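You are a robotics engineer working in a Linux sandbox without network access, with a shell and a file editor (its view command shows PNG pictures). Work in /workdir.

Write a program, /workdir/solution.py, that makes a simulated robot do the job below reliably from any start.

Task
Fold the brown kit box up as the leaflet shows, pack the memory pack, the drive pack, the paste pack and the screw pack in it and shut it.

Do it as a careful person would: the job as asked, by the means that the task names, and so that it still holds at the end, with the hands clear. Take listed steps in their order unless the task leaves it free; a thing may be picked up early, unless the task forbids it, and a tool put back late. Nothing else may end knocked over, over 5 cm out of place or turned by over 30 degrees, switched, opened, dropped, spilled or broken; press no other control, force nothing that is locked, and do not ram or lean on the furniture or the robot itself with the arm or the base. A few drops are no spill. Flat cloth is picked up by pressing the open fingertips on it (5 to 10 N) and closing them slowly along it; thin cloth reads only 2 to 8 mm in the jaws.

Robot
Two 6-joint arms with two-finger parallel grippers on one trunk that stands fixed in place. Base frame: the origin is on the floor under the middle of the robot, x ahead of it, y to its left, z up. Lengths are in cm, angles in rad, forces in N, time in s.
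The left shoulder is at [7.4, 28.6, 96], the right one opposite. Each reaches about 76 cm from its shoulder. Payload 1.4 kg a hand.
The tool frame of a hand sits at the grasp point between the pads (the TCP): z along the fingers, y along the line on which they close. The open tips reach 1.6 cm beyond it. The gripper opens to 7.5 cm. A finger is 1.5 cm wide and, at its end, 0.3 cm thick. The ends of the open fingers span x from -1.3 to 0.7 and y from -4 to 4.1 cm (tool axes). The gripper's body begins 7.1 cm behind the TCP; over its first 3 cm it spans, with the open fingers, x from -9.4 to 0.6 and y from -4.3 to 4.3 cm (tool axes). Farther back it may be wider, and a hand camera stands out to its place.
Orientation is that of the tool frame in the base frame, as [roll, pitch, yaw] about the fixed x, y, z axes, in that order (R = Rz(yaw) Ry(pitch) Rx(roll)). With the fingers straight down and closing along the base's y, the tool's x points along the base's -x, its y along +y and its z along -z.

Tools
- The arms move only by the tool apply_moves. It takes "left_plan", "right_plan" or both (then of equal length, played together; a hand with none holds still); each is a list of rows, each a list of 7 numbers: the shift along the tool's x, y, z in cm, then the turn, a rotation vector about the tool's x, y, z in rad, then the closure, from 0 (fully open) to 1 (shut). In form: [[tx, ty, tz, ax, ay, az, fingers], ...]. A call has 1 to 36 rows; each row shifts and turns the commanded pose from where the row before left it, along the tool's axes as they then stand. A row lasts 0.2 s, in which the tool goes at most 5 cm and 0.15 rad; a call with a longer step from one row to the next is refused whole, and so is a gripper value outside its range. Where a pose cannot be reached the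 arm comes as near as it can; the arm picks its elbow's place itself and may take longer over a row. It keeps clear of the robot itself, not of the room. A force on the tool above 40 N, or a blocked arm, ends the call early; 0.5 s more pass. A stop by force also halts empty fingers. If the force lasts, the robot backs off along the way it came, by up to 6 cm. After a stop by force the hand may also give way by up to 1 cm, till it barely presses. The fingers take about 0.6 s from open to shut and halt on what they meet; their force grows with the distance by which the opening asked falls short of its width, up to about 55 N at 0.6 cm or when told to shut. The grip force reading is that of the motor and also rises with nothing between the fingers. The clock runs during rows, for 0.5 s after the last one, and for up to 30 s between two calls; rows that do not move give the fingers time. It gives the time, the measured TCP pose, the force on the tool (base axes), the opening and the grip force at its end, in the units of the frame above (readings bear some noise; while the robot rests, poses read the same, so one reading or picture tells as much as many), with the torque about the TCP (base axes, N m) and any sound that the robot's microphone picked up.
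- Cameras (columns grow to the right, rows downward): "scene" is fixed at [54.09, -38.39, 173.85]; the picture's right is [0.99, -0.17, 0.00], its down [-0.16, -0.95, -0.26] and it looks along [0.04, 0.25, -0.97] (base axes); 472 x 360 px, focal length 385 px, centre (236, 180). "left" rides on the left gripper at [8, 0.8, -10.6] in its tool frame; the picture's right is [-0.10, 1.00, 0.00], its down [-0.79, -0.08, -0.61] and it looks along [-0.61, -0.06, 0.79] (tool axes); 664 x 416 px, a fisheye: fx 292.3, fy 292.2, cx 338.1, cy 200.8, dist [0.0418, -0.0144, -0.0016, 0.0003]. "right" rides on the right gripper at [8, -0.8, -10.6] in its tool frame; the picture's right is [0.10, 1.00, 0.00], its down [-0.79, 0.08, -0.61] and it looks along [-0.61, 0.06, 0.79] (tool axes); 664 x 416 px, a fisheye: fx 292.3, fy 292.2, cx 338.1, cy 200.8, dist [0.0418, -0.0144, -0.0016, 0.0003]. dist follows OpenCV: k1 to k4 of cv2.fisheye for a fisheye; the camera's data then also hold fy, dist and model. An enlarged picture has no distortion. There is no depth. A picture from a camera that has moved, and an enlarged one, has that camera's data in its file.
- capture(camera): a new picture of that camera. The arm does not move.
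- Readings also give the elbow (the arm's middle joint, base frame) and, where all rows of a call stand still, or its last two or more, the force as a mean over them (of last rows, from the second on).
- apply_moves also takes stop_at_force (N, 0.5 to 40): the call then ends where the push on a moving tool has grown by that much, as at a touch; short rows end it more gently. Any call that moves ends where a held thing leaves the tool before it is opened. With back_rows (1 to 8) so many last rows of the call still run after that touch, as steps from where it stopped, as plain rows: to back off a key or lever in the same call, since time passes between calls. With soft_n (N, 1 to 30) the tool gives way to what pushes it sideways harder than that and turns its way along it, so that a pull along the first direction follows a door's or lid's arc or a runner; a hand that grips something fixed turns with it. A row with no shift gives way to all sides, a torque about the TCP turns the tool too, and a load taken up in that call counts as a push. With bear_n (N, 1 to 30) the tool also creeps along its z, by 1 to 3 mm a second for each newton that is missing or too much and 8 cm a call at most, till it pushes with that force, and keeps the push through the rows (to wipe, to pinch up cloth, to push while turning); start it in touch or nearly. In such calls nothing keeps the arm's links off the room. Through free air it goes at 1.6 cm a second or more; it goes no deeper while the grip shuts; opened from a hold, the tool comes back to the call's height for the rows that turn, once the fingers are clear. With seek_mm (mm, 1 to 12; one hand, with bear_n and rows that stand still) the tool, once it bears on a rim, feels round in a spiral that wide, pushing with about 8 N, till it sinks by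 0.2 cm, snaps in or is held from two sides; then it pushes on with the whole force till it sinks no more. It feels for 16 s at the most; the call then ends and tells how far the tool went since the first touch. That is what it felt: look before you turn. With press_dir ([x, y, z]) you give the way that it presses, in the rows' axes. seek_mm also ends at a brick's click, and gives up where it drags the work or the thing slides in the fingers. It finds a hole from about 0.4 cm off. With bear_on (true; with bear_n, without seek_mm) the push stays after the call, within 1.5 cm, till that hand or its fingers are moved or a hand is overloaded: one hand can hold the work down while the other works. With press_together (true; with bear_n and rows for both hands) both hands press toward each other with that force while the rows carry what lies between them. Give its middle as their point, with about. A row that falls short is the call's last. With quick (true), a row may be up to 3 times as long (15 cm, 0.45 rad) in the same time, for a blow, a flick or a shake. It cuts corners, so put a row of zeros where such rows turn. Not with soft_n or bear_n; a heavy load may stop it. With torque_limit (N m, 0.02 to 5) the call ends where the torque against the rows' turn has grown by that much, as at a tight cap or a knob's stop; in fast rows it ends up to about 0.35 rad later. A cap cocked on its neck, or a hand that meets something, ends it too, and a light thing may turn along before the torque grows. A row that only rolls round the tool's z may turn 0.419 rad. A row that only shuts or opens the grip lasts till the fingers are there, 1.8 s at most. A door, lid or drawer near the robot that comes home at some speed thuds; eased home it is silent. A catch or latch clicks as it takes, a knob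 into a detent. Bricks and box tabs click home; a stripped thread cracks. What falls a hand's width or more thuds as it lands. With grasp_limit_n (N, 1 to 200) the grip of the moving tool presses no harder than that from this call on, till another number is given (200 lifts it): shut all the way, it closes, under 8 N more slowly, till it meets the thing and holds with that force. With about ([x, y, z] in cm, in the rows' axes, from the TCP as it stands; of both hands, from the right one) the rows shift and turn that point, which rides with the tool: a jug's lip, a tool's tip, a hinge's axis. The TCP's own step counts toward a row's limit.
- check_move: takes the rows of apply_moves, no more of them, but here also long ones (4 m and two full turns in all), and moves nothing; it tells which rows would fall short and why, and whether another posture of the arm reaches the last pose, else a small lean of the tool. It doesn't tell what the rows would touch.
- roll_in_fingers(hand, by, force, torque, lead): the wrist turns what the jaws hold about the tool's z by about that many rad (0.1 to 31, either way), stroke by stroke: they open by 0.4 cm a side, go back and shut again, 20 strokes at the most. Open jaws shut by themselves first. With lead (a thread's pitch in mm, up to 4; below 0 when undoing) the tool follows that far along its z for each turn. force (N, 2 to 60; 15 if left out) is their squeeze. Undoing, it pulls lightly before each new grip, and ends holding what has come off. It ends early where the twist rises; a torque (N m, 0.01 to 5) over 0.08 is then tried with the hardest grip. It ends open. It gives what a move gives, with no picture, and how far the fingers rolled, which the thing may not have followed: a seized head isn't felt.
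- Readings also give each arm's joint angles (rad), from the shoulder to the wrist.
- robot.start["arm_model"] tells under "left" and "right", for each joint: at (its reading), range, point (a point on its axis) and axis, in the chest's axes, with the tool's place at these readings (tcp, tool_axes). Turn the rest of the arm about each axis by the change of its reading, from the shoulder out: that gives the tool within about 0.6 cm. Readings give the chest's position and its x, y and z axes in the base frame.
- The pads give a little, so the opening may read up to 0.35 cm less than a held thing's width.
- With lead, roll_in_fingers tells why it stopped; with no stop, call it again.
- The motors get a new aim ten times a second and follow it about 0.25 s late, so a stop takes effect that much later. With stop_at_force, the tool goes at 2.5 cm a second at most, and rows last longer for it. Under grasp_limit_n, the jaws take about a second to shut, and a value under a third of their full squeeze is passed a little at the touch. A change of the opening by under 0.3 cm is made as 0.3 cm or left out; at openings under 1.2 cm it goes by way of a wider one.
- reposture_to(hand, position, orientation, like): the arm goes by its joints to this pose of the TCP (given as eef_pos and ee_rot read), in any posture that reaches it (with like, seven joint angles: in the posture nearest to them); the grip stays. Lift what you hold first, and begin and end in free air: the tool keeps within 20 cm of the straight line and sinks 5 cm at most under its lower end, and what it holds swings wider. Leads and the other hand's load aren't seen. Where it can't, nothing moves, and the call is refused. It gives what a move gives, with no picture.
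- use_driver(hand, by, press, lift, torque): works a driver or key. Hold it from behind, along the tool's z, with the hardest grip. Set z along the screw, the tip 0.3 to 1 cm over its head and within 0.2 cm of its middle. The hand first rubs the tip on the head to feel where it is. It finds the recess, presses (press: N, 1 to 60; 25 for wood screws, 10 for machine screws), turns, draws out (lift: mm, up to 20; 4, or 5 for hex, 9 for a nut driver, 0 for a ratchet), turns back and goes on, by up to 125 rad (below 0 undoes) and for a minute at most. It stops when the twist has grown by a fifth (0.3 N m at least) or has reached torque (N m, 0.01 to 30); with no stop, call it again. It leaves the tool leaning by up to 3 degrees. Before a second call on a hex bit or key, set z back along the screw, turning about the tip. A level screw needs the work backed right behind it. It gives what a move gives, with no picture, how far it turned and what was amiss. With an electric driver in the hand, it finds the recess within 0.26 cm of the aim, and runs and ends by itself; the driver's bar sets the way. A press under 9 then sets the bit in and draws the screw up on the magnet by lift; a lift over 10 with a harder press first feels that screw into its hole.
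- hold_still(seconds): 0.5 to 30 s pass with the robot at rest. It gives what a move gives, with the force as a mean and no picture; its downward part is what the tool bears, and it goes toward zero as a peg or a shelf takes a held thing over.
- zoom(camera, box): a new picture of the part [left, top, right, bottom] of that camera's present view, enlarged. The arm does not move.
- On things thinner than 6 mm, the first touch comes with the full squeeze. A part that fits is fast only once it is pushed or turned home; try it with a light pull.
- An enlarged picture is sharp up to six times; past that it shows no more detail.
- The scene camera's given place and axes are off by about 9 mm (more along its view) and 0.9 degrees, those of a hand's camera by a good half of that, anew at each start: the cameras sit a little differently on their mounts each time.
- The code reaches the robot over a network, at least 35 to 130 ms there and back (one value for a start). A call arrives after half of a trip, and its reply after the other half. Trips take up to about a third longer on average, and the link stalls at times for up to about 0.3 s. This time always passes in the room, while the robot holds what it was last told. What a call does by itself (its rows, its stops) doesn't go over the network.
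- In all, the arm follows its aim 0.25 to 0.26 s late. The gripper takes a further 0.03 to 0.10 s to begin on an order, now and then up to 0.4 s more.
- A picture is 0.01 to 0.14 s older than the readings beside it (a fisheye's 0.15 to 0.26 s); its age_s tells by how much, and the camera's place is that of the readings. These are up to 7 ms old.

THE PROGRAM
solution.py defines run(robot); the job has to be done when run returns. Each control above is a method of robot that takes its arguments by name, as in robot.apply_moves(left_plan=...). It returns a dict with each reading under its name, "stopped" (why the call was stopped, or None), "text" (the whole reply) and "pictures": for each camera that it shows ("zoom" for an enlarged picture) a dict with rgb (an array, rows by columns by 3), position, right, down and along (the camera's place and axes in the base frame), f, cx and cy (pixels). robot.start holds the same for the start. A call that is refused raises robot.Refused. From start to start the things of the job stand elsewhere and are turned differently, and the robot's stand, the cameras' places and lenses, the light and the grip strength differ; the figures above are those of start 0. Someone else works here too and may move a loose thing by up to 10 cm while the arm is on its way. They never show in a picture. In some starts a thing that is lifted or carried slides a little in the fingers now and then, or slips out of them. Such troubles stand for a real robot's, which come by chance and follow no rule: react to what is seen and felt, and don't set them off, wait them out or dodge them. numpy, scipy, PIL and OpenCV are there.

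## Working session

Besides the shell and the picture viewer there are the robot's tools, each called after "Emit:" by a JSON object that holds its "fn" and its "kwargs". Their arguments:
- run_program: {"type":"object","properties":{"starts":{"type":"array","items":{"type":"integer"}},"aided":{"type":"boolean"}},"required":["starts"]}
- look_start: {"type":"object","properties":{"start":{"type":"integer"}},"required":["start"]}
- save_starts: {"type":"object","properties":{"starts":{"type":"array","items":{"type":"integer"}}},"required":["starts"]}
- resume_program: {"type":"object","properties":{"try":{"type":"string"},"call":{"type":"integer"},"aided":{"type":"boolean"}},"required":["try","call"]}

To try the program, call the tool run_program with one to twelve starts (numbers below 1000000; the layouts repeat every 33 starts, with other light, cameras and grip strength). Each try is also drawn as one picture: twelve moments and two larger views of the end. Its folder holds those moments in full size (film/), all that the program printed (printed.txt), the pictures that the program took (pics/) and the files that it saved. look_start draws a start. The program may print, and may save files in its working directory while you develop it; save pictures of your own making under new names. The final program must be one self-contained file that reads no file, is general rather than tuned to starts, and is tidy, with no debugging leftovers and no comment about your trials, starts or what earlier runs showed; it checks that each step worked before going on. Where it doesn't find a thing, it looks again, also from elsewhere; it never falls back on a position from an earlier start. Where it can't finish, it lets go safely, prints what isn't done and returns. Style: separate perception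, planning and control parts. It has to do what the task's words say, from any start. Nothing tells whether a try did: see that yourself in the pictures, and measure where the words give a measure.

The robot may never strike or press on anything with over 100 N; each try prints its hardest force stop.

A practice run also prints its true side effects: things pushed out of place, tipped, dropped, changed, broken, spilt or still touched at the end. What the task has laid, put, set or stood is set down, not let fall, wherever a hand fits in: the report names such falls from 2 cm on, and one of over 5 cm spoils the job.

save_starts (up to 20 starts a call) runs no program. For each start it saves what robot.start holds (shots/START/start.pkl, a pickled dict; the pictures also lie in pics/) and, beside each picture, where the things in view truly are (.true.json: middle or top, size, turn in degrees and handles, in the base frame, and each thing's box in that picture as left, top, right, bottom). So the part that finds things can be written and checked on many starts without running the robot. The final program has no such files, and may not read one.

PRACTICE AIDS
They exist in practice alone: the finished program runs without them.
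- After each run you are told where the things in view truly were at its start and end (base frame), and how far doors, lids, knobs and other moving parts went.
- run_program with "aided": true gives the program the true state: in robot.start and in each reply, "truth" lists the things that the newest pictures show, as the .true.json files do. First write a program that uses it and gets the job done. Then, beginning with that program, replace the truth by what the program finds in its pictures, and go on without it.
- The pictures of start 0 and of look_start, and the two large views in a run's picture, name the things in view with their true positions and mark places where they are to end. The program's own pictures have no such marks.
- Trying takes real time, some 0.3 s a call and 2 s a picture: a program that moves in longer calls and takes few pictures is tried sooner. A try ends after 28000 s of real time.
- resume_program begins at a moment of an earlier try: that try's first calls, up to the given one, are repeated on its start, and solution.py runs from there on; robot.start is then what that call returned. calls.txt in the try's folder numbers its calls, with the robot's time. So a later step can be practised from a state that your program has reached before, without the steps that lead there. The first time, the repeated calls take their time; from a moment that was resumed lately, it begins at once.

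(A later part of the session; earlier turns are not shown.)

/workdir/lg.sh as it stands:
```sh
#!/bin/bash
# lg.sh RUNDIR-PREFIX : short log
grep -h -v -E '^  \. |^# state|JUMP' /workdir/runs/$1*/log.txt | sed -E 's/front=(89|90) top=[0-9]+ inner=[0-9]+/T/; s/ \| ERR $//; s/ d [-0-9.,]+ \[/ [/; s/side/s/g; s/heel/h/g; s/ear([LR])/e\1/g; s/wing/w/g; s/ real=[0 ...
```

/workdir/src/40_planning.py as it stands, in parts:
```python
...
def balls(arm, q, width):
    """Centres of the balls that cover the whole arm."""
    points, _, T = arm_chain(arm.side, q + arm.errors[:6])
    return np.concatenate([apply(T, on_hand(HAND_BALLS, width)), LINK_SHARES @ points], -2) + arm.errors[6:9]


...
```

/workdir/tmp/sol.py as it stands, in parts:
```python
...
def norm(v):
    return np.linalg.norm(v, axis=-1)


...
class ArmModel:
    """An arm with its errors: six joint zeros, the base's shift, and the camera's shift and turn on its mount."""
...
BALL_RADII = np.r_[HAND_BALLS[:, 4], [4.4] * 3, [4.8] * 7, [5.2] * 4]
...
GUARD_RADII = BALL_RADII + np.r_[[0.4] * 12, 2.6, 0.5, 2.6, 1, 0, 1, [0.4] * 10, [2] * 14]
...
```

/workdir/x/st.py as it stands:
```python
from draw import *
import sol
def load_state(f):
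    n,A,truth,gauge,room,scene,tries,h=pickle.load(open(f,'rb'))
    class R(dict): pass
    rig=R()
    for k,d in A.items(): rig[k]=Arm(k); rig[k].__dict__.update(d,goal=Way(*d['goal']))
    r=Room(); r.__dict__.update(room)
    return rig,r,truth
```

```bash
cd /workdir; sed -n '/t=181/,/look130/p;/t=331/,/look224/p;/t=378/,/look256/p;/t=663/,/look401/p' runs/066_start0/log.txt | grep -v "^#" | cut -c1-110
```

```text
TASK fold sideR to 88 right cost 1.9 z -0.4,0.7,-0.6 hold 0.0,3.5,-10.1 t=181 real=275
  . check101 50/130 d 0.0,-0.0,-0.2
  . hold m -0.1,-0.1,-0.3 f -0.3,-0.1,-2.5 [39.7,8.1,-41 TILT12] 
  . under m -0.1,0.0,-0.2 f 0.2,-0.2,-0.1 [39.7,8.1,-41 TILT12] 
  . rests m -0.1,0.0,-0.2 f 0.2,-0.2,-0.1 [39.5,8.0,-40 TILT5] 
  . hold m -0.5,-0.2,-0.3 f -0.2,0.2,-9.1 [39.0,8.3,-41] sideR=10
  . ~ m 0.2,0.1,-0.2 f -1.2,-0.6,3.5 [39.0,8.3,-41] sideR=12
  . ~ m -0.2,0.1,0.5 f 1.1,-0.3,0.2 [39.0,8.3,-41] 
  . ~ m 0.0,-0.3,-0.4 f 0.1,-0.3,0.7 [39.0,8.3,-41] 
  . ~ m -0.4,0.0,0.1 f 1.0,-1.2,0.9 [39.0,8.3,-41] 
  . ~ m -0.0,-0.3,-0.3 f 0.2,-0.5,0.6 [39.0,8.3,-41] 
  . ~ m -0.0,-0.0,-0.1 f 0.3,-0.9,0.1 [39.0,8.3,-41] 
  . over m -0.0,-0.0,-0.1 f 0.3,-0.9,0.1 [39.0,8.3,-41] 
  . away m 0.1,0.0,-0.4 f 0.0,-0.3,0.0 [39.0,8.3,-41] 
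  . through m 0.0,0.0,-0.3 f 0.0,-0.3,-0.0 [39.0,8.3,-41] 
 look130 0.40 d -0.0,0.1,-0.8 [39.0,8.3,-41] lid=16 | ERR 
TASK fold sideR to 88 right cost 1.9 z -0.4,0.7,-0.6 hold -0.0,3.5,-10.1 t=331 real=494
  . check200 36/76 d -0.1,-0.1,-0.3
  . hold m -0.5,-0.3,-0.3 f -0.0,0.1,-2.8 [38.4,9.1,-41 TILT12] 
  . under m 0.0,-0.0,-0.1 f -0.0,0.1,-0.0 [38.4,9.1,-41 TILT12] 
  . rests m 0.0,-0.1,-0.2 f -0.0,0.0,0.0 [38.3,9.0,-40 TILT5] 
  . hold m -0.4,-0.2,-0.3 f 0.1,0.2,-9.4 [38.0,9.1,-41] sideR=13
  . ~ m 0.4,0.1,-0.3 f -1.3,-0.8,4.0 [38.0,9.1,-41] sideR=14
  . ~ m 0.3,0.1,0.0 f -3.0,-0.7,3.7 [38.0,9.1,-41] sideR=29
  . ~ m 0.1,0.0,0.2 f -3.6,-0.4,2.5 [38.0,9.1,-41] sideR=48
  . ~ m -0.7,0.1,0.4 f -1.8,-0.4,0.6 [38.0,9.1,-41] sideR=72
  . ~ m -0.0,0.1,0.1 f -2.4,-0.0,-0.6 [38.0,9.1,-41] sideR=72
  . ~ m 0.4,0.0,-0.1 f -3.2,-0.4,-1.2 [38.0,9.1,-41] sideR=77
  . over m 0.4,0.0,-0.1 f -3.2,-0.4,-1.2 [38.0,9.1,-41] sideR=77
  . away m -0.1,-0.0,-0.3 f 0.3,-0.5,0.5 [38.0,9.1,-41] sideR=40
  . through m -0.1,-0.0,-0.3 f 0.3,-0.5,0.5 [38.0,9.1,-41] sideR=40
 look224 0.41 d -0.1,0.2,-0.5 [38.0,9.1,-41] lid=16 sideR=40 | ERR 
TASK fold sideL to 88 left cost 2.5 z 0.6,-0.4,-0.7 hold 0.0,3.5,-9.6 t=378 real=560
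  . check228 49/107 d 0.2,-0.4,-0.2
  . hold m 0.1,-0.3,-0.5 f -0.2,-0.1,-3.3 [37.9,9.3,-42 TILT11] 
  . under m -0.3,-0.3,-0.1 f 1.1,-0.4,-1.4 [38.0,9.2,-42 TILT11] 
  . rests m -0.2,-0.2,-0.1 f 1.1,-0.4,-1.4 [38.1,9.0,-42 TILT3] 
  . hold m 0.5,-0.3,-0.7 f -0.5,-0.5,-8.1 [38.3,8.5,-42] sideL=5
  . ~ m -0.3,-0.1,-0.0 f 2.3,-0.2,2.2 [38.3,8.5,-42] sideL=7
  . ~ m 0.6,0.2,0.6 f 1.2,-0.9,-2.2 [38.3,8.5,-42] 
  . ~ m -0.2,-0.4,-0.1 f -0.2,0.2,-0.3 [38.3,8.5,-42] 
  . ~ m 0.2,-0.0,0.0 f 0.8,-0.0,-0.9 [38.3,8.5,-42] 
  . ~ m 0.2,0.4,-0.1 f 1.6,-0.8,-2.4 [38.3,8.5,-42] 
  . ~ m -0.0,0.0,-0.4 f -0.1,0.2,-0.3 [38.3,8.5,-42] 
  . over m -0.0,0.0,-0.4 f -0.1,0.2,-0.3 [38.3,8.5,-42] 
  . away m 0.2,0.2,0.2 f 0.1,-0.2,-0.4 [38.3,8.5,-42] 
  . through m 0.2,0.3,0.2 f 0.2,-0.4,-0.6 [38.3,8.5,-42] 
 look256 0.40 d -0.0,0.1,-0.4 [38.3,8.5,-42] lid=16 sideR=40 | ERR 
TASK fold earR right cost 3.0 z -0.3,0.5,-0.8 hold -0.0,3.5,-8.0 t=663 real=977
  . check376 57/129 d 0.0,-0.0,0.2
  . hold m -0.2,-0.1,-0.3 f 0.0,0.3,-6.9 [40.7,6.0,-21] earR=-13
  . near m 0.1,0.1,0.1 f -0.1,-0.2,-0.1 [40.7,6.0,-21] earR=-13
  . ~ m -0.5,-0.1,-0.2 f 0.5,-0.4,1.1 [40.7,6.0,-21] earR=-4
  . ~ m 0.2,0.2,0.3 f -0.8,-0.5,0.3 [40.7,6.0,-21] earR=9
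  . ~ m 0.2,0.1,0.0 f -0.6,0.1,-0.1 [40.7,6.0,-21] earR=29
  . ~ m -0.0,0.1,0.0 f -0.3,0.2,0.2 [40.7,6.0,-21] earR=49
  . ~ m 0.0,0.2,0.1 f 0.4,0.2,0.6 [40.7,6.0,-21] earR=69
  . ~ m 0.3,0.2,0.2 f 0.1,-0.2,0.4 [40.7,6.0,-21] earR=88
  . ~ m 0.2,0.0,0.0 f 0.3,-0.1,0.3 [40.7,6.0,-21] earR=107
  . ~ m 0.5,0.1,0.1 f 0.1,-0.4,0.3 [40.7,6.0,-21] earR=112
  . ~ m 0.1,-0.2,-0.2 f 0.2,0.0,1.1 [40.7,6.0,-21] earR=107
  . over m 0.1,-0.2,-0.2 f 0.2,0.0,1.1 [40.7,6.0,-21] earR=107
  . away m 0.1,0.0,0.0 f 0.0,0.4,-0.3 [40.7,6.0,-21] earR=60
  . through m 0.1,0.0,0.0 f 0.0,0.5,-0.3 [40.7,6.0,-21] earR=60
 look401 0.41 d -0.0,0.2,-1.0 [40.7,6.0,-21] lid=16 sideL=82 earL=-13 heelL=86 sideR=82 earR=60 heelR=-13 | ER
```

```bash
cd /workdir; sed -i 's/| cut -c1/| sed -E "s\/ (sL|eL|hL|sR|eR|hR)=(8[4-9]|9[0-4])\/\/g; s\/^ look([0-9]+) \/ \\1 \/; s\/ cost \/ c\/" | grep -v -E "^    |^  File|^Trace" | cut -c1/' lg.sh; ./lg.sh 066_start20
```

```text
survey 19 views; gauge -1.2,0.1,0.4 box 37.6,14.6,-49.6 ['screw', 'paste', 'memory', 'drive']
TASK lift the lid left c2.0 z 0.2,-0.1,-1.0 hold 0.0,-3.5,-15.3 t=96
 72 0.48 [39.0,14.3,-50] lid=11
TASK fold lid to 66 left c1.4 z 0.7,0.0,-0.7 hold -0.0,-3.5,-8.5 t=146
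 98 0.45 [39.0,14.3,-50] lid=52 | ERR lid-31
  ASSIST ['lid']
TASK fold sR to 88 right c1.8 z -0.4,0.7,-0.6 hold -0.0,-0.0,-9.6 t=182
 129 0.44 [39.0,14.5,-49] lid=17 sR=40
TASK fold sL to 88 left c1.6 z 0.6,0.0,-0.8 hold -0.0,0.0,-9.6 t=234
 156 0.47 [39.1,14.5,-49] lid=17 sL=42 sR=40
TASK fold sR to 147 right c1.2 z -0.2,0.3,-0.9 hold -6.0,-0.0,-8.0 t=287
 182 0.45 [39.0,14.6,-49] lid=17 sL=42 eR=-16 hR=-16
TASK fold sL to 147 left c1.3 z 0.2,-0.0,-1.0 hold 3.0,-3.5,-8.1 t=334
 209 0.45 [39.1,14.5,-49] lid=17 eL=-6 hL=-5 eR=-16 hR=-16
TASK fold hL left c2.5 z 0.3,-0.2,-0.9 hold -0.0,-3.5,-8.0 t=385
  !! 435.5 229 left hand OOR: row 11 (row 11: the arm would meet the other arm; short by 1.3 cm and 0.087 rad)']
  !! 437.7 231 left hand OOR: row 1 (row 1: the arm would meet the other arm; short by 1.6 cm and 0.105 rad)', 'the righ
  !! 439.4 233 left hand OOR: row 1 (row 1: the arm would meet the other arm; short by 1.8 cm and 0.087 rad)']
 240 0.47 [39.2,14.5,-49] lid=17 sL=80 eL=-6 eR=-16 hR=-16
move 30.0,8.0,-7.0 via 30.0,8.0,-7.0 pinch {'l': [9.0, -3.0]}
 254 0.47 [31.5,7.9,-8] lid=17 sL=80 eL=-6 eR=-16 hR=-16 | ERR eL+4
TASK fold eR right c3.4 z -0.3,0.4,-0.8 hold -0.0,3.5,-8.0 t=510
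 281 0.48 [31.5,7.9,-8] lid=17 sL=80 eL=-5 sR=81 hR=-16 | ERR eL+14
  ASSIST ['eL']
TASK fold hR left c3.3 z -0.3,-0.2,-0.9 hold -6.0,-3.5,-8.0 t=557
  !! 567.9 283 left hand OOR: row 1 (row 1: the arm would meet the other arm; short by 0.3 cm and 0.035 rad)']
 310 0.45 [31.5,7.9,-8] lid=18 sL=80 eL=-5 hR=80
move 36.0,14.0,7.0 via 36.0,14.0,7.0 pinch {'l': [9.0, 0.0]}
 324 0.43 [37.4,13.6,7] lid=18 sL=80 eL=-5 hR=80
TASK fold eL right c2.8 z 0.0,0.6,-0.8 hold 3.0,3.5,-8.0 t=642
 349 0.47 [37.4,13.6,7] lid=18 sL=80 hR=80
TASK fold sL to 97 left c1.8 z -0.0,-0.6,-0.8 hold -0.0,-3.5,-8.0 t=685
 371 0.46 [37.4,13.6,7] lid=18 hR=80
TASK fold front to 88 right c1.3 z 0.0,0.6,-0.8 hold -6.0,-0.0,-8.0 t=718
 398 0.49 [37.4,13.8,8] front=45 lid=17 hR=80
TASK tuck the inner wall in right c1.3 z 0.2,0.3,-1.0 hold -0.0,3.5,-8.0 t=770
 429 0.49 [37.5,13.8,8] T lid=17 hR=80
TASK press the front wall home left c0.0 z -0.0,0.0,-1.0 None t=817
 443 0.51 [37.5,13.8,8] T lid=17 hR=80
TASK press the front wall home left c0.0 z -0.0,0.0,-1.0 None t=840
  !! 855.0 452 heard: click, click']
 458 0.51 [37.5,13.8,8] T lid=17 hR=80
move 30.0,10.0,-70.0 via 30.0,10.0,-70.0 pinch {'l': [9.0, 3.0]}
 472 0.49 [31.2,9.9,-71] T lid=18 hR=64
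TASK fold wL to 166 left c1.8 z 0.6,-0.0,-0.8 hold -3.5,16.0,-10.0 t=899
 511 0.49 [32.2,10.8,-74] T lid=16 wL=93 hR=64
TASK fold wR to 166 right c2.3 z -0.7,0.4,-0.6 hold -3.5,13.5,-13.0 t=965
 541 0.49 [32.5,10.7,-72] T back=-2 lid=16 wL=93 hR=64 wR=95
move 34.0,2.0,-7.0 via 34.0,2.0,-7.0 pinch {'r': [9.0, -3.0]}
 555 0.48 [35.4,1.5,-7] T lid=17 wL=93 hR=64 wR=95
TASK fold flap to 112 left c2.9 z -0.0,-0.6,-0.8 hold -3.5,16.0,-16.1 t=1045
 582 0.49 [35.3,1.5,-7] T lid=17 flap=64 wL=93 hR=64 wR=95
TASK crease the back wall left c1.0 z 0.0,0.3,-1.0 None t=1097
 598 0.45 [35.4,2.5,-8] T lid=17 flap=64 wL=93 hR=69 wR=95 | ERR wL+6
TASK crease the back wall left c1.0 z 0.0,0.3,-1.0 None t=1135
 615 0.47 [35.5,3.2,-9] T lid=17 flap=64 wL=93 hR=74 wR=95 | ERR wL+15
  ASSIST ['wL']
move 40.0,6.0,-42.0 via 40.0,6.0,-42.0 pinch {'l': [-9.0, -0.0]}
 629 0.45 [40.9,5.7,-42] T lid=18 flap=64 wL=93 hR=74 wR=95
TASK crease the back wall left c1.1 z -0.0,0.4,-0.9 None t=1200
 646 0.45 [40.9,6.0,-43] T back=15 lid=20 flap=64 wL=93 hR=80 wR=95 | ERR hL-3
 tray653 54.6,-6.6,-43.7 ([55.9, -6.8, 74.6], -43.0) s -0.1,-0.3,0.0,-0.4 | p -0.0,-0.4,0.0,-0.4 | m 0.1,-0.4,0.0,-0.4 | d -0.1,-0.4,0.0,-0.4
CARRY screw right 0.1 ('0.1,0.0,-0.1', '0.1,0.0,-1.0') t=1255
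  near659 screw seen-true -0.2,-0.4,0.0,-0.4 true-guess 0.1,0.3,-0.0,0.4 seen-guess -0.1,-0.1,0.0,0.0 tilt 0
  picked 3.35 m -0.1,0.4,-0.2 f 0.2,-0.2,0.9 [40.9,6.0,-43] back=15
  held668 screw seen-true -0.1,-0.0,-0.2,-2.0 true-guess 0.5,-0.1,0.2,1.0 seen-guess 0.4,-0.1,0.0,-1.0 tilt 1
  set 3.35 m -0.1,0.1,-0.2 f 0.1,-0.1,-1.4 [40.9,6.0,-43] back=15
  laid677 screw seen-true -0.3,0.1,-0.0,-0.5 true-guess 0.6,-0.1,0.0,0.5 seen-guess 0.3,0.0,0.0,0.0 tilt 0
CARRY paste right 2.0 ('2.2,0.0,-0.1', '0.4,-0.1,-0.9') t=1294
  near680 paste seen-true -0.2,-0.3,0.0,-0.4 true-guess 0.0,0.4,-0.0,0.4 seen-guess -0.2,0.1,0.0,0.0 tilt 0
  picked 2.72 m 0.0,0.1,-0.2 f -0.1,0.0,0.4 [40.9,6.0,-43] back=15
  held688 paste seen-true -0.6,-0.0,-0.1,0.7 true-guess 0.7,-0.1,0.1,1.3 seen-guess 0.1,-0.1,0.0,2.0 tilt 3
  set 2.72 m -0.2,-0.0,-0.0 f 0.1,0.0,-2.0 [40.9,6.0,-43] back=15
  laid695 paste seen-true -0.4,-0.0,-0.0,-0.5 true-guess 0.7,0.2,0.0,1.5 seen-guess 0.3,0.2,0.0,1.0 tilt 0
CARRY drive left 1.9 ('0.3,0.0,-0.2', '0.5,0.1,-0.8') t=1326
  near701 drive seen-true 0.3,-0.1,0.0,-0.4 true-guess 0.1,0.4,-0.0,0.4 seen-guess 0.4,0.3,0.0,0.0 tilt 0
  picked 3.89 m 0.1,0.1,0.8 f 1.2,0.3,-1.9 [40.9,6.0,-43] back=15
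 714 0.36 [40.9,6.0,-43] T back=15 lid=20 flap=64 wL=93 hR=80 wR=95
  held717 drive seen-true - true-guess 0.3,0.3,-0.8,-0.6 seen-guess - tilt 0
  set 3.89 m 0.4,0.2,0.6 f 1.9,0.2,-5.9 [41.5,5.7,-43] back=15
  laid726 drive seen-true -0.1,-0.2,0.0,-0.4 true-guess -0.4,0.4,-0.0,2.4 seen-guess -0.5,0.2,0.0,2.0 tilt 0
CARRY memory left 2.3 ('0.3,0.0,-0.2', '0.5,0.0,-0.8') t=1371
  near730 memory seen-true 0.1,-0.3,0.0,-1.4 true-guess -0.1,0.4,-0.0,0.4 seen-guess 0.1,0.1,0.0,-1.0 tilt 0
  !! 1390.8 736 stopped in row 5 (left hand): the held thing left the tool; ']
  picked 0.00 m 0.1,0.0,0.2 f 1.8,-0.1,-2.7 [40.9,6.3,-40] back=15
  laid742 memory seen-true 0.3,-0.2,0.0,-0.4 true-guess -0.6,0.3,-0.0,0.4 seen-guess -0.2,0.1,0.0,-0.0 tilt 0
CARRY memory left 2.2 ('0.3,0.0,-0.2', '0.5,0.0,-0.8') t=1396
  near745 memory seen-true 0.3,-0.2,0.0,-0.4 true-guess -0.3,0.2,-0.0,0.4 seen-guess -0.0,0.0,0.0,-0.0 tilt 0
  picked 4.12 m -0.3,-0.1,-0.6 f -0.5,0.0,1.0 [40.9,6.3,-40] back=15
  held751 memory seen-true 0.0,-0.2,-0.0,-0.5 true-guess 0.1,0.3,0.0,-0.5 seen-guess 0.1,0.1,0.0,-1.0 tilt 0
  set 4.12 m -0.1,0.0,-0.2 f -0.4,0.0,-1.1 [40.9,6.3,-40] back=15
  laid760 memory seen-true 0.9,-0.2,0.0,-1.4 true-guess 0.0,0.3,-0.0,0.4 seen-guess 1.0,0.1,0.0,-1.0 tilt 0
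TASK shut the lid left c1.8 z 0.2,0.0,-1.0 hold 8.4,-5.9,-10.0 t=1422
 796 0.42 [39.1,4.0,-25] T back=18 lid=76 flap=65 wL=99 hR=80 wR=97 | ERR flap+5 hR+9
  ASSIST ['hR']
TASK shut the lid left c2.2 z 0.2,0.0,-1.0 hold 8.4,-5.8,-10.0 t=1484
 843 0.39 [37.2,2.6,-11] T back=19 lid=76 flap=65 wL=101 hR=80 wR=97
move 38.0,4.0,-42.0 via 38.0,4.0,-42.0 pinch {'l': [-9.0, -0.0]}
 857 0.46 [39.1,4.0,-42] T back=20 lid=76 flap=65 wL=101 hR=80 wR=97 | ERR wR+8
TASK shut the lid left c1.8 z 0.2,0.0,-1.0 hold 8.4,-5.8,-10.0 t=1589
 905 0.44 [37.8,3.5,-34] T back=22 lid=71 flap=64 wL=101 hR=80 wR=97 | ERR flap+4 wR+5
TASK shut the lid left c2.1 z 0.2,0.0,-1.0 hold 8.4,-5.9,-10.0 t=1658
 954 0.31 [36.2,2.7,-24] T back=20 lid=76 flap=65 wL=101 hR=80 wR=97 | ERR back-17 lid+8 flap+16 wL-12 hR-5
  ASSIST ['back', 'flap', 'wL']
move 38.0,4.0,-42.0 via 38.0,4.0,-42.0 pinch {'l': [-9.0, 3.0]}
 968 0.45 [39.0,3.9,-42] T back=20 lid=76 flap=65 wL=101 hR=80 wR=97 | ERR flap+3 hR-4 wR+8
  ASSIST ['wR']
TASK shut the lid left c1.8 z 0.2,0.0,-1.0 hold 8.4,-5.9,-10.0 t=1762
 1016 0.40 [37.1,3.1,-32] T back=24 lid=76 flap=65 wL=101 hR=81 wR=97 | ERR back-5 lid+3 flap+4 wL-5 hR+8 wR-6
TASK shut the lid left c2.3 z 0.2,0.0,-1.0 hold 8.4,-5.9,-10.0 t=1832
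 1065 0.29 [35.2,1.5,-20] T back=22 lid=76 flap=65 wL=101 hR=80 wR=97 | ERR back-27 lid+12 flap+18 wL-13 wR-6
  ASSIST ['back', 'lid', 'flap', 'wL']
move 38.0,4.0,-42.0 via 38.0,4.0,-42.0 pinch {'l': [-9.0, 3.0]}
 1080 0.46 [39.0,3.9,-42] T back=22 lid=76 flap=65 wL=101 hR=80 wR=97 | ERR wR+7
<run_path>.Stuck: could not shut the lid
```

```bash
cd /workdir; W=150 ./lg.sh 066_start13 | grep -v -E "^  (near|held|set|picked)"
```

```text
survey 19 views; gauge -1.5,0.2,0.3 box 31.8,14.1,-18.7 ['screw', 'paste', 'memory', 'drive']
TASK lift the lid left c1.5 z -0.0,-0.1,-1.0 hold 3.0,-3.5,-15.3 t=96
 71 0.42 [33.3,13.7,-19] lid=11 | ERR sL+3 wL+4
TASK fold lid to 66 left c1.0 z 0.1,-0.2,-1.0 hold 0.0,-3.5,-8.0 t=150
 89 0.43 [33.3,13.6,-20] lid=19 | ERR wL+4
TASK fold sR to 88 right c2.1 z -0.4,0.7,-0.6 hold -3.0,3.5,-11.3 t=187
  !! 223.1 112 right hand OOR: row 1 (row 1: the arm would meet the other arm; short by 0.9 cm and 0.017 rad)']
  NOT THROUGH m 0.1,-0.2,-0.5 f -0.1,0.0,-0.0 [33.2,13.8,-19] sR=39
 120 0.43 [33.2,13.8,-19] lid=16 sR=39
move 34.0,22.0,-49.0 via 34.0,22.0,-49.0 press {'l': [-7.0, 9.0], 'r': [7.0, -14.0]}
 133 0.42 [35.0,21.0,-44] lid=18 sR=38 | ERR sL+4
TASK fold sL to 88 left c2.6 z 0.6,-0.0,-0.8 hold 3.0,0.0,-8.0 t=264
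 164 0.41 [35.7,20.5,-46] lid=17 sL=34 sR=38
TASK fold sR to 147 right c1.2 z -0.2,0.3,-0.9 hold -3.0,3.5,-8.1 t=312
 195 0.41 [35.5,20.5,-46] lid=17 sL=34 eR=-14 hR=-14
TASK fold sL to 147 left c1.3 z 0.3,-0.2,-0.9 hold 3.0,-3.5,-8.1 t=366
 222 0.41 [35.7,20.5,-47] lid=17 eL=-12 hL=-12 eR=-14 hR=-14
TASK fold hL left c2.5 z 0.2,0.0,-1.0 hold 3.0,-3.5,-8.0 t=412
 247 0.43 [35.8,20.5,-47] lid=17 sL=82 eL=-12 eR=-14 hR=-14 | ERR wL+3
move 32.0,10.0,0.0 via 32.0,10.0,0.0 pinch {'l': [9.0, 0.0]}
 262 0.42 [33.6,9.6,0] lid=17 sL=82 eL=-12 eR=-14 hR=-14
TASK fold hR left c3.0 z -0.2,-0.3,-0.9 hold 3.0,-3.5,-8.0 t=510
 289 0.43 [33.6,9.6,0] lid=17 sL=82 eL=-12 eR=-14 | ERR wL+4
move 30.0,4.0,-7.0 via 30.0,4.0,-7.0 pinch {'l': [9.0, -0.0]}
 303 0.39 [31.5,3.6,-7] lid=17 sL=82 eL=-12 eR=-14 | ERR wL+3
TASK fold eR right c3.5 z -0.4,0.6,-0.7 hold -0.0,3.5,-8.0 t=602
 333 0.38 [31.5,3.6,-7] lid=17 sL=82 eL=-12 sR=83 | ERR wL+6
move 34.0,16.0,14.0 via 34.0,16.0,14.0 pinch {'l': [10.0, 3.0]}
 347 0.41 [35.6,15.6,13] lid=17 sL=82 eL=-12 sR=83 | ERR wL+5
TASK fold eL right c3.0 z 0.0,0.6,-0.8 hold 3.0,3.5,-8.0 t=695
 374 0.45 [35.6,15.6,13] lid=17 sL=83 sR=83 | ERR wL+3
TASK fold sL to 97 left c1.9 z -0.2,-0.3,-0.9 hold -0.0,-3.5,-8.0 t=739
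 395 0.46 [35.6,15.7,13] lid=17 sR=83 | ERR wL+4
TASK fold sR to 97 left c1.1 z 0.0,-0.0,-1.0 hold -3.0,-3.5,-8.0 t=771
 416 0.45 [34.8,16.1,11] lid=17 sL=83 | ERR flap-3 eL-15 wL+4
  ASSIST ['eL']
TASK fold front to 88 right c1.3 z 0.0,0.6,-0.8 hold -6.0,-0.0,-8.0 t=811
 443 0.45 [34.8,16.5,12] front=46 lid=16 sL=82 | ERR front-3 top+3 inner+4 wL+4
TASK fold sL to 97 right c2.0 z -0.0,0.8,-0.6 hold -0.0,3.5,-8.0 t=866
 465 0.44 [34.8,16.5,12] front=46 lid=16 | ERR wL+4
TASK tuck the inner wall in right c1.5 z 0.2,0.3,-1.0 hold 0.0,3.5,-8.0 t=906
 493 0.46 [34.9,16.4,12] T lid=16 | ERR wL+4
TASK press the front wall home left c0.0 z -0.0,0.0,-1.0 None t=951
  !! 962.0 500 heard: click, click']
 506 0.46 [34.9,16.4,12] T lid=16 | ERR wL+4
move 26.0,14.0,-70.0 via 26.0,14.0,-70.0 pinch {'l': [9.0, -0.0]}
 520 0.44 [27.4,13.7,-70] T lid=16
TASK fold wL to 166 left c1.8 z 0.6,-0.0,-0.8 hold 0.0,16.0,-10.0 t=1005
 551 0.43 [27.4,13.2,-70] T lid=16 wL=92
TASK fold wR to 166 right c2.1 z -0.6,0.4,-0.7 hold -3.5,13.5,-13.0 t=1066
 589 0.44 [27.3,13.3,-69] T back=-2 lid=15 wL=92 wR=94 | ERR wL+6
move 32.0,0.0,-21.0 via 32.0,0.0,-21.0 pinch {'r': [9.0, 0.0]}
 603 0.41 [33.4,-0.3,-22] T lid=16 wL=92 wR=94
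TASK fold flap to 112 left c2.9 z -0.0,-0.6,-0.8 hold -3.5,16.0,-16.1 t=1150
 630 0.40 [33.2,0.1,-24] T lid=16 flap=73 wL=92 wR=94
move 36.0,6.0,-28.0 via 36.0,6.0,-28.0 pinch {'l': [9.0, -0.0]}
 644 0.41 [37.5,5.9,-28] T lid=16 flap=73 wL=92 wR=94 | ERR wR+6
TASK crease the back wall left c1.5 z 0.0,0.3,-1.0 None t=1234
 660 0.39 [37.5,5.7,-28] T back=30 lid=16 flap=73 wL=92 wR=94 | ERR wR+4
 tray666 55.7,1.2,-29.1 ([57.0, 0.6, 74.6], -29.0) s -0.2,-0.0,0.0,-0.3 | p -0.3,-0.2,0.0,0.7 | m -0.1,-0.3,0.0,-0.3 | d -0.0,0.1,0.0,0.7
CARRY screw right 0.2 ('0.1,0.0,-0.2', '0.3,0.0,-1.0') t=1281
  laid685 screw seen-true -0.1,0.1,-0.0,-0.0 true-guess 0.8,0.1,0.0,-1.0 seen-guess 0.7,0.2,0.0,-1.0 tilt 0
CARRY paste left 2.0 ('-2.9,0.0,-0.2', '0.3,0.1,-1.0') t=1313
  laid704 paste seen-true 0.2,0.2,-0.0,1.0 true-guess -0.9,-0.7,0.0,3.0 seen-guess -0.7,-0.6,0.0,4.0 tilt 0
CARRY drive left 3.0 ('-2.5,0.0,-0.2', '0.3,0.1,-1.0') t=1347
  !! 1359.0 710 stopped in row 6 (left hand): the force on the tool passed its limit at 42 N (the readings are from after the stop); the commanded pos
  !! 1366.7 717 stopped in row 5 (left hand): the force on the tool passed its limit at 40 N (the readings are from after the stop); the commanded pos
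  laid735 drive seen-true 0.1,0.2,-1.7,1.0 true-guess 3.1,0.1,1.7,2.0 seen-guess 3.2,0.3,0.0,3.0 tilt 19
CARRY memory left 1.5 ('-0.9,0.0,-0.2', '0.4,-0.1,-0.9') t=1398
view, colour, size, poses, band) for view, colour in zip(views, colours)], 0, 1)
numpy.exceptions.AxisError: axis2: axis 1 is out of bounds for array of dimension 1
```

```bash
cd /workdir; W=150 ./lg.sh 066_start4 | grep -v -E "^  (near|held|set|picked)"
```

```text
survey 19 views; gauge 0.5,0.5,-0.4 box 28.5,20.4,-28.4 ['screw', 'paste', 'memory', 'drive']
TASK lift the lid left c1.5 z -0.0,-0.1,-1.0 hold 6.0,-3.5,-15.3 t=100
 71 0.44 [27.9,20.1,-28] lid=10 | ERR eL-16
  ASSIST ['eL']
TASK fold lid to 66 left c1.1 z 0.3,-0.2,-0.9 hold 6.0,0.0,-8.0 t=154
 91 0.44 [27.9,20.1,-28] lid=18
TASK fold sR to 88 right c1.8 z -0.4,0.7,-0.6 hold -0.0,0.0,-9.6 t=186
 122 0.42 [27.9,20.2,-28] lid=16 sR=42
move 36.0,20.0,-42.0 via 36.0,20.0,-42.0 press {'l': [-7.0, 9.0], 'r': [6.0, -14.0]}
 135 0.47 [35.0,19.8,-37] lid=18 sR=42
move 36.0,20.0,-42.0 via 36.0,20.0,-42.0 press {'l': [-7.0, 9.0], 'r': [6.0, -14.0]}
 148 0.46 [35.3,19.8,-41] lid=18 sR=42
move 36.0,20.0,-42.0 via 36.0,20.0,-42.0 press {'l': [-0.0, -0.0]}
 161 0.47 [35.3,19.8,-41] lid=18 sR=42
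move 36.0,20.0,-42.0 via 36.0,20.0,-42.0 press {'l': [-0.0, -0.0]}
 174 0.47 [35.5,19.6,-41] lid=18 sR=42
move 36.0,20.0,-42.0 via 36.0,20.0,-42.0 press {'l': [-0.0, -0.0]}
 187 0.47 [35.5,19.6,-41] lid=18 sR=42
move 36.0,20.0,-42.0 via 36.0,20.0,-42.0 press {'l': [-0.0, -0.0]}
 200 0.47 [35.4,19.7,-41] lid=18 sR=42
move 36.0,20.0,-42.0 via 36.0,20.0,-42.0 press {'l': [-0.0, -0.0]}
 213 0.47 [35.4,19.7,-41] lid=18 sR=42
TASK fold sL to 88 NO PLAN
 218 0.47 [35.4,19.7,-41] lid=18 sR=42
move 32.0,20.0,-56.0 via 32.0,20.0,-56.0 press {'l': [-7.0, 9.0], 'r': [7.0, -14.0]}
 231 0.46 [31.9,19.4,-51] lid=18 sR=42
TASK fold sL to 88 left c2.3 z 0.6,-0.0,-0.8 hold 0.0,-0.0,-10.2 t=456
 255 0.44 [32.1,19.1,-54] lid=16 sL=38 sR=42 | ERR eL+3
TASK fold sR to 147 right c1.2 z -0.2,0.3,-0.9 hold -6.0,3.5,-8.1 t=503
 285 0.44 [32.0,19.1,-54] lid=16 sL=38 eR=-13 hR=-13
TASK fold sL to 147 left c1.4 z 0.3,-0.5,-0.8 hold 3.0,-3.5,-8.1 t=552
 314 0.46 [32.2,19.1,-55] lid=16 eL=-12 hL=-12 eR=-13 hR=-13
TASK fold hL left c2.6 z 0.3,0.2,-0.9 hold 6.0,-3.5,-8.0 t=611
 338 0.46 [32.2,19.1,-55] lid=16 sL=80 eL=-11 eR=-13 hR=-13
move 30.0,18.0,0.0 via 30.0,18.0,0.0 pinch {'l': [9.0, 3.0]}
 352 0.45 [29.6,17.9,0] lid=16 sL=80 eL=-11 eR=-13 hR=-13
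TASK fold hR left c2.6 z -0.2,-0.3,-0.9 hold -3.0,-3.5,-8.0 t=695
 378 0.45 [29.5,17.9,0] lid=16 sL=80 eL=-11 sR=82 eR=-13
move 30.0,18.0,-14.0 via 30.0,18.0,-14.0 pinch {'l': [10.0, -0.0]}
 392 0.45 [29.7,17.9,-13] lid=16 sL=80 eL=-11 eR=-13 | ERR wL+3
TASK fold eR right c3.4 z -0.3,0.5,-0.8 hold 0.0,3.5,-8.0 t=783
 422 0.45 [29.7,17.8,-13] lid=16 sL=80 eL=-11 sR=82 eR=82 | ERR wL+3
move 30.0,20.0,35.0 via 30.0,20.0,35.0 pinch {'l': [10.0, -0.0]}
 436 0.43 [29.8,19.9,35] lid=16 sL=80 eL=-11 eR=82
TASK fold eL right c3.0 z 0.0,0.6,-0.8 hold 3.0,0.0,-8.0 t=875
 467 0.43 [29.8,19.9,35] lid=16 sL=81 eR=82
TASK fold sL to 97 right c1.6 z 0.0,0.7,-0.7 hold -0.0,3.5,-8.0 t=927
 486 0.43 [29.8,19.9,35] lid=16 sL=70 eR=82 | ERR sL+4
TASK fold sL to 97 right c1.5 z -0.0,0.6,-0.8 hold 0.0,3.5,-8.0 t=961
 506 0.43 [29.9,19.9,35] lid=16 eR=82
TASK fold front to 88 right c1.4 z 0.3,0.5,-0.8 hold -6.0,0.0,-8.0 t=996
 536 0.44 [29.8,20.1,35] front=46 lid=15 sR=82 eR=82 | ERR top+3
TASK fold sR to 97 left c1.3 z -0.1,-0.2,-1.0 hold -6.0,-3.5,-8.0 t=1052
 555 0.44 [29.8,20.1,35] front=46 lid=15 | ERR top+4
move 34.0,18.0,-7.0 via 34.0,18.0,-7.0 pinch {'l': [9.0, -0.0]}
 569 0.46 [33.3,17.6,-6] front=46 lid=16 | ERR top+4
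TASK tuck the inner wall in right c1.7 z 0.2,0.3,-1.0 hold -0.0,3.5,-8.0 t=1116
 597 0.43 [33.3,17.4,-6] T lid=16
TASK press the front wall home left c0.0 z -0.0,0.0,-1.0 None t=1161
  !! 1174.1 605 heard: click, click']
 611 0.42 [33.3,17.4,-6] T lid=16
move 30.0,10.0,-35.0 via 30.0,10.0,-35.0 pinch {'l': [9.0, 0.0]}
 625 0.47 [29.3,9.8,-35] T lid=16
TASK fold wL to 166 left c2.1 z 0.6,0.0,-0.8 hold -3.5,16.0,-10.0 t=1217
 659 0.46 [29.7,9.5,-34] T lid=15 wL=94
move 26.0,20.0,-70.0 via 26.0,20.0,-70.0 pinch {'l': [9.0, 0.0]}
 673 0.47 [25.3,20.1,-70] T lid=16 wL=94
TASK fold wR to 166 right c2.3 z -0.7,0.4,-0.6 hold -3.5,16.0,-13.0 t=1311
 716 0.48 [25.3,20.4,-69] T lid=15 wL=91 wR=32 | ERR wL+3
TASK fold wR to 166 right c1.4 z -0.4,0.6,-0.7 hold -3.5,19.0,-8.0 t=1376
 760 0.47 [25.3,20.4,-70] T lid=15 wL=91 wR=51 | ERR wL+3
TASK fold wR to 166 right c1.4 z -0.4,0.6,-0.7 hold -3.5,19.0,-8.0 t=1444
 796 0.45 [25.4,20.5,-70] T lid=15 wL=91 wR=94
move 28.0,6.0,-14.0 via 28.0,6.0,-14.0 pinch {'l': [9.0, 3.0]}
 810 0.42 [27.3,6.0,-14] T lid=15 wL=91 wR=94 | ERR wL+3
TASK fold flap to 112 left c3.2 z -0.0,-0.6,-0.8 hold -3.5,16.0,-16.1 t=1538
 841 0.45 [27.1,6.3,-15] T lid=15 flap=67 wL=91 wR=94
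TASK crease the back wall left c1.0 z 0.0,0.3,-1.0 None t=1598
 860 0.45 [27.0,6.1,-15] T back=30 lid=16 flap=67 wL=91 wR=94 | ERR hL-5
 tray866 50.8,2.6,-38.9 ([50.3, 2.3, 74.6], -39.0) s 0.1,-0.0,0.0,-1.6 | p 0.1,-0.1,0.0,0.4 | m -0.0,0.2,0.0,0.4 | d 0.1,0.1,0.0,0.4
CARRY screw right 0.0 ('0.0,0.0,-0.1', '0.0,0.0,-1.0') t=1653
  laid885 screw seen-true 0.3,0.0,-0.0,0.2 true-guess 0.2,-0.0,0.0,-1.2 seen-guess 0.5,-0.0,0.0,-1.0 tilt 0
CARRY paste left 1.2 ('-1.9,0.0,-0.2', '0.3,0.1,-1.0') t=1692
  laid907 paste seen-true 0.5,0.1,-0.0,1.2 true-guess -0.5,-0.4,0.0,-0.2 seen-guess 0.1,-0.3,0.0,1.0 tilt 0
TRAY 50.8,2.6,-38.9 -> 44.8,-3.4,-23.9 {'r': ([-0.0, -14.0], '0.0,0.0,-1.0')}
 tray923 45.2,-3.8,-23.9 ([44.6, -3.9, 74.6], -25.0) m -0.1,-0.2,0.0,0.4 | d -0.2,0.2,0.0,-1.6
CARRY drive right 1.2 ('0.1,0.0,-0.2', '0.1,0.1,-1.0') t=1756
  laid944 drive seen-true -0.1,0.1,0.0,0.2 true-guess -0.2,-0.1,-0.0,-1.2 seen-guess -0.3,-0.1,0.0,-1.0 tilt 0
CARRY memory right 2.1 ('-2.0,0.0,-0.2', '0.3,0.0,-1.0') t=1798
  laid963 memory seen-true 0.2,0.0,0.0,0.2 true-guess -0.1,0.4,-0.0,-0.2 seen-guess 0.1,0.5,0.0,0.0 tilt 0
TRAY 45.2,-3.8,-23.9 -> 50.8,2.6,-38.9 {'r': ([0.0, -14.0], '0.0,0.0,-1.0')}
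 tray979 50.3,2.7,-38.9 ([49.7, 2.7, 74.6], -39.0) 
move 36.0,16.0,-35.0 via 36.0,16.0,-35.0 pinch {'l': [9.0, 0.0]}
 993 0.46 [34.8,15.5,-35] T back=30 lid=17 flap=67 wL=91 wR=94
TASK shut the lid left c2.5 z -0.0,0.0,-1.0 hold 8.4,-5.9,-10.0 t=1887
  !! 1932.9 1023 left hand OOR: row 3 (row 3: the arm would meet the other arm; short by 0.5 cm and 0.017 rad)']
  NOT THROUGH m 0.2,-0.0,0.1 f -0.1,0.2,-0.4 [33.0,14.6,-25] back=87 lid=82 flap=93 wL=91 wR=93
 1031 0.46 [33.0,14.6,-25] T back=86 lid=82 flap=93 wL=91 wR=93 | ERR top-3 lid-3 hL-19 hR-16
  ASSIST ['hL', 'hR']
TASK shut the lid NO PLAN
 1036 0.45 [33.0,14.6,-25] T back=86 lid=82 flap=93 wL=91 wR=93 | ERR top-3 back+3 lid-4 hL-19 hR-9
  ASSIST ['hL', 'hR']
TASK shut the lid NO PLAN
 1041 0.44 [33.0,14.6,-25] T back=86 lid=82 flap=93 wL=91 wR=93 | ERR top-3 back+4 lid-4 hL-19 hR-9
  ASSIST ['hL', 'hR']
TASK shut the lid NO PLAN
 1046 0.44 [33.0,14.6,-25] T back=86 lid=82 flap=93 wL=91 wR=93 | ERR top-3 back+4 lid-4 hL-19 hR-9
  ASSIST ['hL', 'hR']
TASK shut the lid NO PLAN
 1051 0.44 [33.0,14.6,-25] T back=86 lid=82 flap=93 wL=91 wR=93 | ERR top-3 back+4 lid-4 hL-19 hR-9
  ASSIST ['hL', 'hR']
TASK shut the lid NO PLAN
 1056 0.44 [33.0,14.6,-25] T back=86 lid=82 flap=93 wL=91 wR=93 | ERR top-3 back+3 lid-4 hL-19 hR-11
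  ASSIST ['hL', 'hR']
<run_path>.Stuck: could not shut the lid
```

```bash
cd /workdir; cat > x/aa.py <<'E'
from st import *
import re
for f in sorted(glob.glob('/workdir/runs/%s*/armarm.txt'%sys.argv[1])):
    last=-9
    for l in open(f):
        n,ql,qr,wl,wr,odd=eval(l); ok=n>last+6; last=n
        if not ok: continue
        B=[balls(ArmModel(s),np.array(q)[[0,1,3,4,5,6]],w) for s,q,w in (('left',ql,wl),('right',qr,wr))]
        D=norm(B[0][:,None]-B[1])-BALL_RADII[:,None]-BALL_RADII; G=D-(GUARD_RADII-BALL_RADII)[:,None]-(GUARD_RADII-BALL_RADII)
        o=np.argsort(D,None)[:3]
        print(f.split('/')[-2],n,'guard %.1f'%G.min(),[(int(k//len(D)),int(k%len(D)),round(float(D.flat[k]),1)) for k in o],wl,wr,re.sub(r'.*meet the other arm; ','',odd[0])[:40])
E
cd x; python3 aa.py 066; cd ..; sed -n '/CARRY drive/,/CARRY memory/p' runs/066_start13/log.txt | cut -c1-150;  sed -n '/t=1887/,/look1031/p' runs/066_start4/log.txt | cut -c1-130; sed -n '/t=1097/,/look598/p' runs/066_start20/log.txt | cut -c1-130
```

```text
066_start0 423 guard -0.2 [(27, 6, 2.8), (27, 7, 3.1), (33, 11, 3.2)] 0.0 7.47 short by 0.9 cm and 0.0 rad)
066_start13 112 guard 2.9 [(20, 6, 3.7), (20, 7, 4.5), (17, 6, 5.1)] 0.0 7.5 short by 0.9 cm and 0.017 rad)
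066_start20 229 guard 2.5 [(1, 28, 4.9), (0, 28, 5.1), (2, 28, 5.3)] 5.89 0.0 short by 1.3 cm and 0.087 rad)
066_start20 283 guard 2.1 [(2, 31, 5.0), (4, 31, 5.1), (2, 30, 5.4)] 3.8 0.0 short by 0.3 cm and 0.035 rad)
066_start4 1023 guard 0.2 [(26, 20, 2.6), (13, 8, 2.9), (13, 7, 3.1)] 5.19 0.0 short by 0.5 cm and 0.017 rad)
CARRY drive left 3.0 ('-2.5,0.0,-0.2', '0.3,0.1,-1.0') t=1347 real=1991
  near709 drive seen-true 0.7,0.1,0.0,-0.3 true-guess 0.1,-0.0,-0.0,-0.7 seen-guess 0.8,0.1,0.0,-1.0 tilt 0
  !! 1359.0 710 stopped in row 6 (left hand): the force on the tool passed its limit at 42 N (the readings are from after the stop); the commanded pos
  !! 1366.7 717 stopped in row 5 (left hand): the force on the tool passed its limit at 40 N (the readings are from after the stop); the commanded pos
  picked 3.88 m -0.1,-0.0,-0.1 f 0.2,0.0,-3.2 [37.6,5.8,-27] back=24
  . check723 44/151 d -0.0,0.2,1.4
  held723 drive seen-true - true-guess 3.3,0.2,1.7,2.7 seen-guess - tilt 11
  set 3.88 m -0.2,-0.1,-0.2 f 0.0,0.1,-1.2 [37.6,5.8,-27] back=24
  laid735 drive seen-true 0.1,0.2,-1.7,1.0 true-guess 3.1,0.1,1.7,2.0 seen-guess 3.2,0.3,0.0,3.0 tilt 19
# state 735 call 735
CARRY memory left 1.5 ('-0.9,0.0,-0.2', '0.4,-0.1,-0.9') t=1398 real=2062
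TASK shut the lid left cost 2.5 z -0.0,0.0,-1.0 hold 8.4,-5.9,-10.0 t=1887 real=2552
  . check997 60/118 d 0.1,-0.1,0.0
  . hold m 0.0,-0.3,-0.8 f 0.3,-0.4,-8.4 [34.7,15.5,-35] back=29 lid=17 flap=67 heelL=88 wingL=91 heelR=86 wingR=94
  . near m -0.0,0.0,-0.2 f 0.1,-0.2,0.4 [34.7,15.5,-35] back=30 lid=17 flap=67 heelL=88 wingL=91 heelR=86 wingR=94
  . ~ m -0.0,-0.1,-0.2 f 0.1,-0.4,1.2 [34.7,15.5,-35] back=30 lid=18 flap=67 heelL=88 wingL=91 heelR=86 wingR=94
  . ~ m 0.0,-0.2,0.1 f -0.1,0.0,0.0 [34.7,15.5,-35] back=46 lid=29 flap=67 heelL=88 wingL=91 heelR=86 wingR=94
  . ~ m -0.0,-0.0,0.1 f -0.1,-0.1,-0.3 [34.7,15.5,-34] back=63 lid=37 flap=67 heelL=88 wingL=91 heelR=86 wingR=94
  . ~ m 0.1,0.0,0.1 f -0.1,0.1,-1.4 [34.7,15.5,-34] back=77 lid=48 flap=67 heelL=88 wingL=91 heelR=86 wingR=94
  . ~ m 0.0,-0.1,-0.2 f -0.0,-0.1,-0.4 [34.7,15.5,-34] back=91 lid=50 flap=67 heelL=88 wingL=91 heelR=86 wingR=94
  . ~ m -0.0,0.0,-0.2 f 0.2,-0.1,-0.2 [34.7,15.5,-34] back=91 lid=59 flap=67 heelL=88 wingL=91 heelR=86 wingR=94
  . ~ m -0.1,0.2,-0.2 f 0.3,0.5,1.1 [34.6,15.4,-34] back=89 lid=57 flap=81 heelL=88 wingL=91 heelR=86 wingR=94
  . ~ m -0.1,0.3,-0.1 f 0.3,1.1,0.7 [34.6,15.4,-34] back=88 lid=59 flap=91 heelL=88 wingL=91 heelR=86 wingR=94
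  . ~ m -0.1,0.4,0.0 f 0.5,0.6,-0.0 [34.6,15.5,-34] back=84 lid=65 flap=97 heelL=88 wingL=91 heelR=86 wingR=94
  . ~ m -0.1,0.4,0.2 f 0.4,1.4,0.3 [34.6,15.5,-34] back=84 lid=66 flap=106 heelL=88 wingL=91 heelR=86 wingR=94
  . ~ m 0.0,0.1,0.2 f 0.3,1.5,-2.7 [34.6,15.5,-34] back=84 lid=70 flap=104 heelL=88 wingL=91 heelR=86 wingR=94
  . ~ m 0.1,0.2,0.3 f -0.0,1.8,-3.8 [34.7,15.5,-35] back=84 lid=73 flap=104 heelL=88 wingL=91 heelR=86 wingR=94
  . ~ m 0.1,0.4,0.2 f -0.6,1.9,-5.0 [34.9,15.6,-35] back=86 lid=78 flap=103 heelL=88 wingL=91 heelR=86 wingR=93
  JUMP 1017 apply_moves ['left_plan'] [34.9, 15.6, 74.1] -35.0 -> [33.0, 14.7, 74.2] -24.0
  . ~ m -0.0,-0.7,-0.3 f 0.5,0.2,-4.0 [33.0,14.7,-24] back=86 lid=82 flap=95 heelL=88 wingL=91 heelR=86 wingR=93
  . over m -0.0,-0.7,-0.3 f 0.5,0.2,-4.0 [33.0,14.7,-24] back=86 lid=82 flap=95 heelL=88 wingL=91 heelR=86 wingR=93
  . ~ m 0.0,-0.1,-0.3 f 0.1,-0.6,-1.6 [33.0,14.6,-24] back=86 lid=82 flap=94 heelL=88 wingL=91 heelR=86 wingR=93
  . ~ m 0.1,0.1,0.4 f 0.0,0.3,-5.8 [33.0,14.6,-24] back=86 lid=83 flap=94 heelL=88 wingL=91 heelR=86 wingR=93
  . in m 0.1,0.1,0.4 f 0.0,0.3,-5.8 [33.0,14.6,-24] back=86 lid=83 flap=94 heelL=88 wingL=91 heelR=86 wingR=93
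  !! 1932.9 1023 left hand OOR: row 3 (row 3: the arm would meet the other arm; short by 0.5 cm and 0.017 rad)']
  . home m 0.1,0.0,0.0 f 0.7,-0.7,2.3 [33.0,14.6,-25] back=86 lid=83 flap=93 heelL=88 wingL=91 heelR=86 wingR=93
  . away m 0.2,-0.0,0.1 f -0.1,0.2,-0.4 [33.0,14.6,-25] back=87 lid=82 flap=93 heelL=88 wingL=91 heelR=86 wingR=93
  NOT THROUGH m 0.2,-0.0,0.1 f -0.1,0.2,-0.4 [33.0,14.6,-25] back=87 lid=82 flap=93 heelL=88 wingL=91 heelR=86 wingR=93
 look1031 0.46 d 0.1,-0.1,0.7 [33.0,14.6,-25] front=89 top=83 inner=96 back=86 lid=82 flap=93 sideL=89 earL=90 heelL=89 wingL=91 s
TASK crease the back wall left cost 1.0 z 0.0,0.3,-1.0 None t=1097 real=1620
  . check586 35/92 d -0.1,0.0,-0.1
  . near m -0.1,-0.0,-0.2 f 0.1,-0.1,0.8 [35.3,1.5,-7] 
  . grip m 0.0,-0.0,-0.2 f -0.2,-0.2,1.0 [35.5,1.5,-7] 
  JUMP 589 apply_moves ['left_plan'] [35.5, 1.5, 74.2] -7.0 -> [35.6, 4.1, 81.1] -8.0
  . roll m -0.0,-1.6,1.7 f 1.8,2.0,-9.2 [35.5,4.0,-9 TILT44] back=11
  JUMP 591 apply_moves ['left_plan'] [35.5, 4.0, 81.1] -9.0 -> [35.3, 2.4, 76.9] -8.0
  . drag m -0.1,-0.2,1.8 f 1.3,1.3,-8.3 [35.3,2.4,-8 TILT26] 
  . open m -0.2,0.1,0.2 f 0.6,-0.3,-2.0 [35.4,2.5,-8] back=-2
  . away m -0.1,0.0,-0.2 f 0.2,-0.1,0.7 [35.4,2.5,-8] 
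  . through m -0.1,0.0,-0.2 f 0.2,-0.1,0.7 [35.4,2.5,-8] 
 look598 0.45 d -0.1,-0.1,-0.1 [35.4,2.5,-8] front=90 top=82 inner=97 lid=17 flap=64 sideL=90 earL=90 heelL=87 wingL=93 sideR=91 e
```

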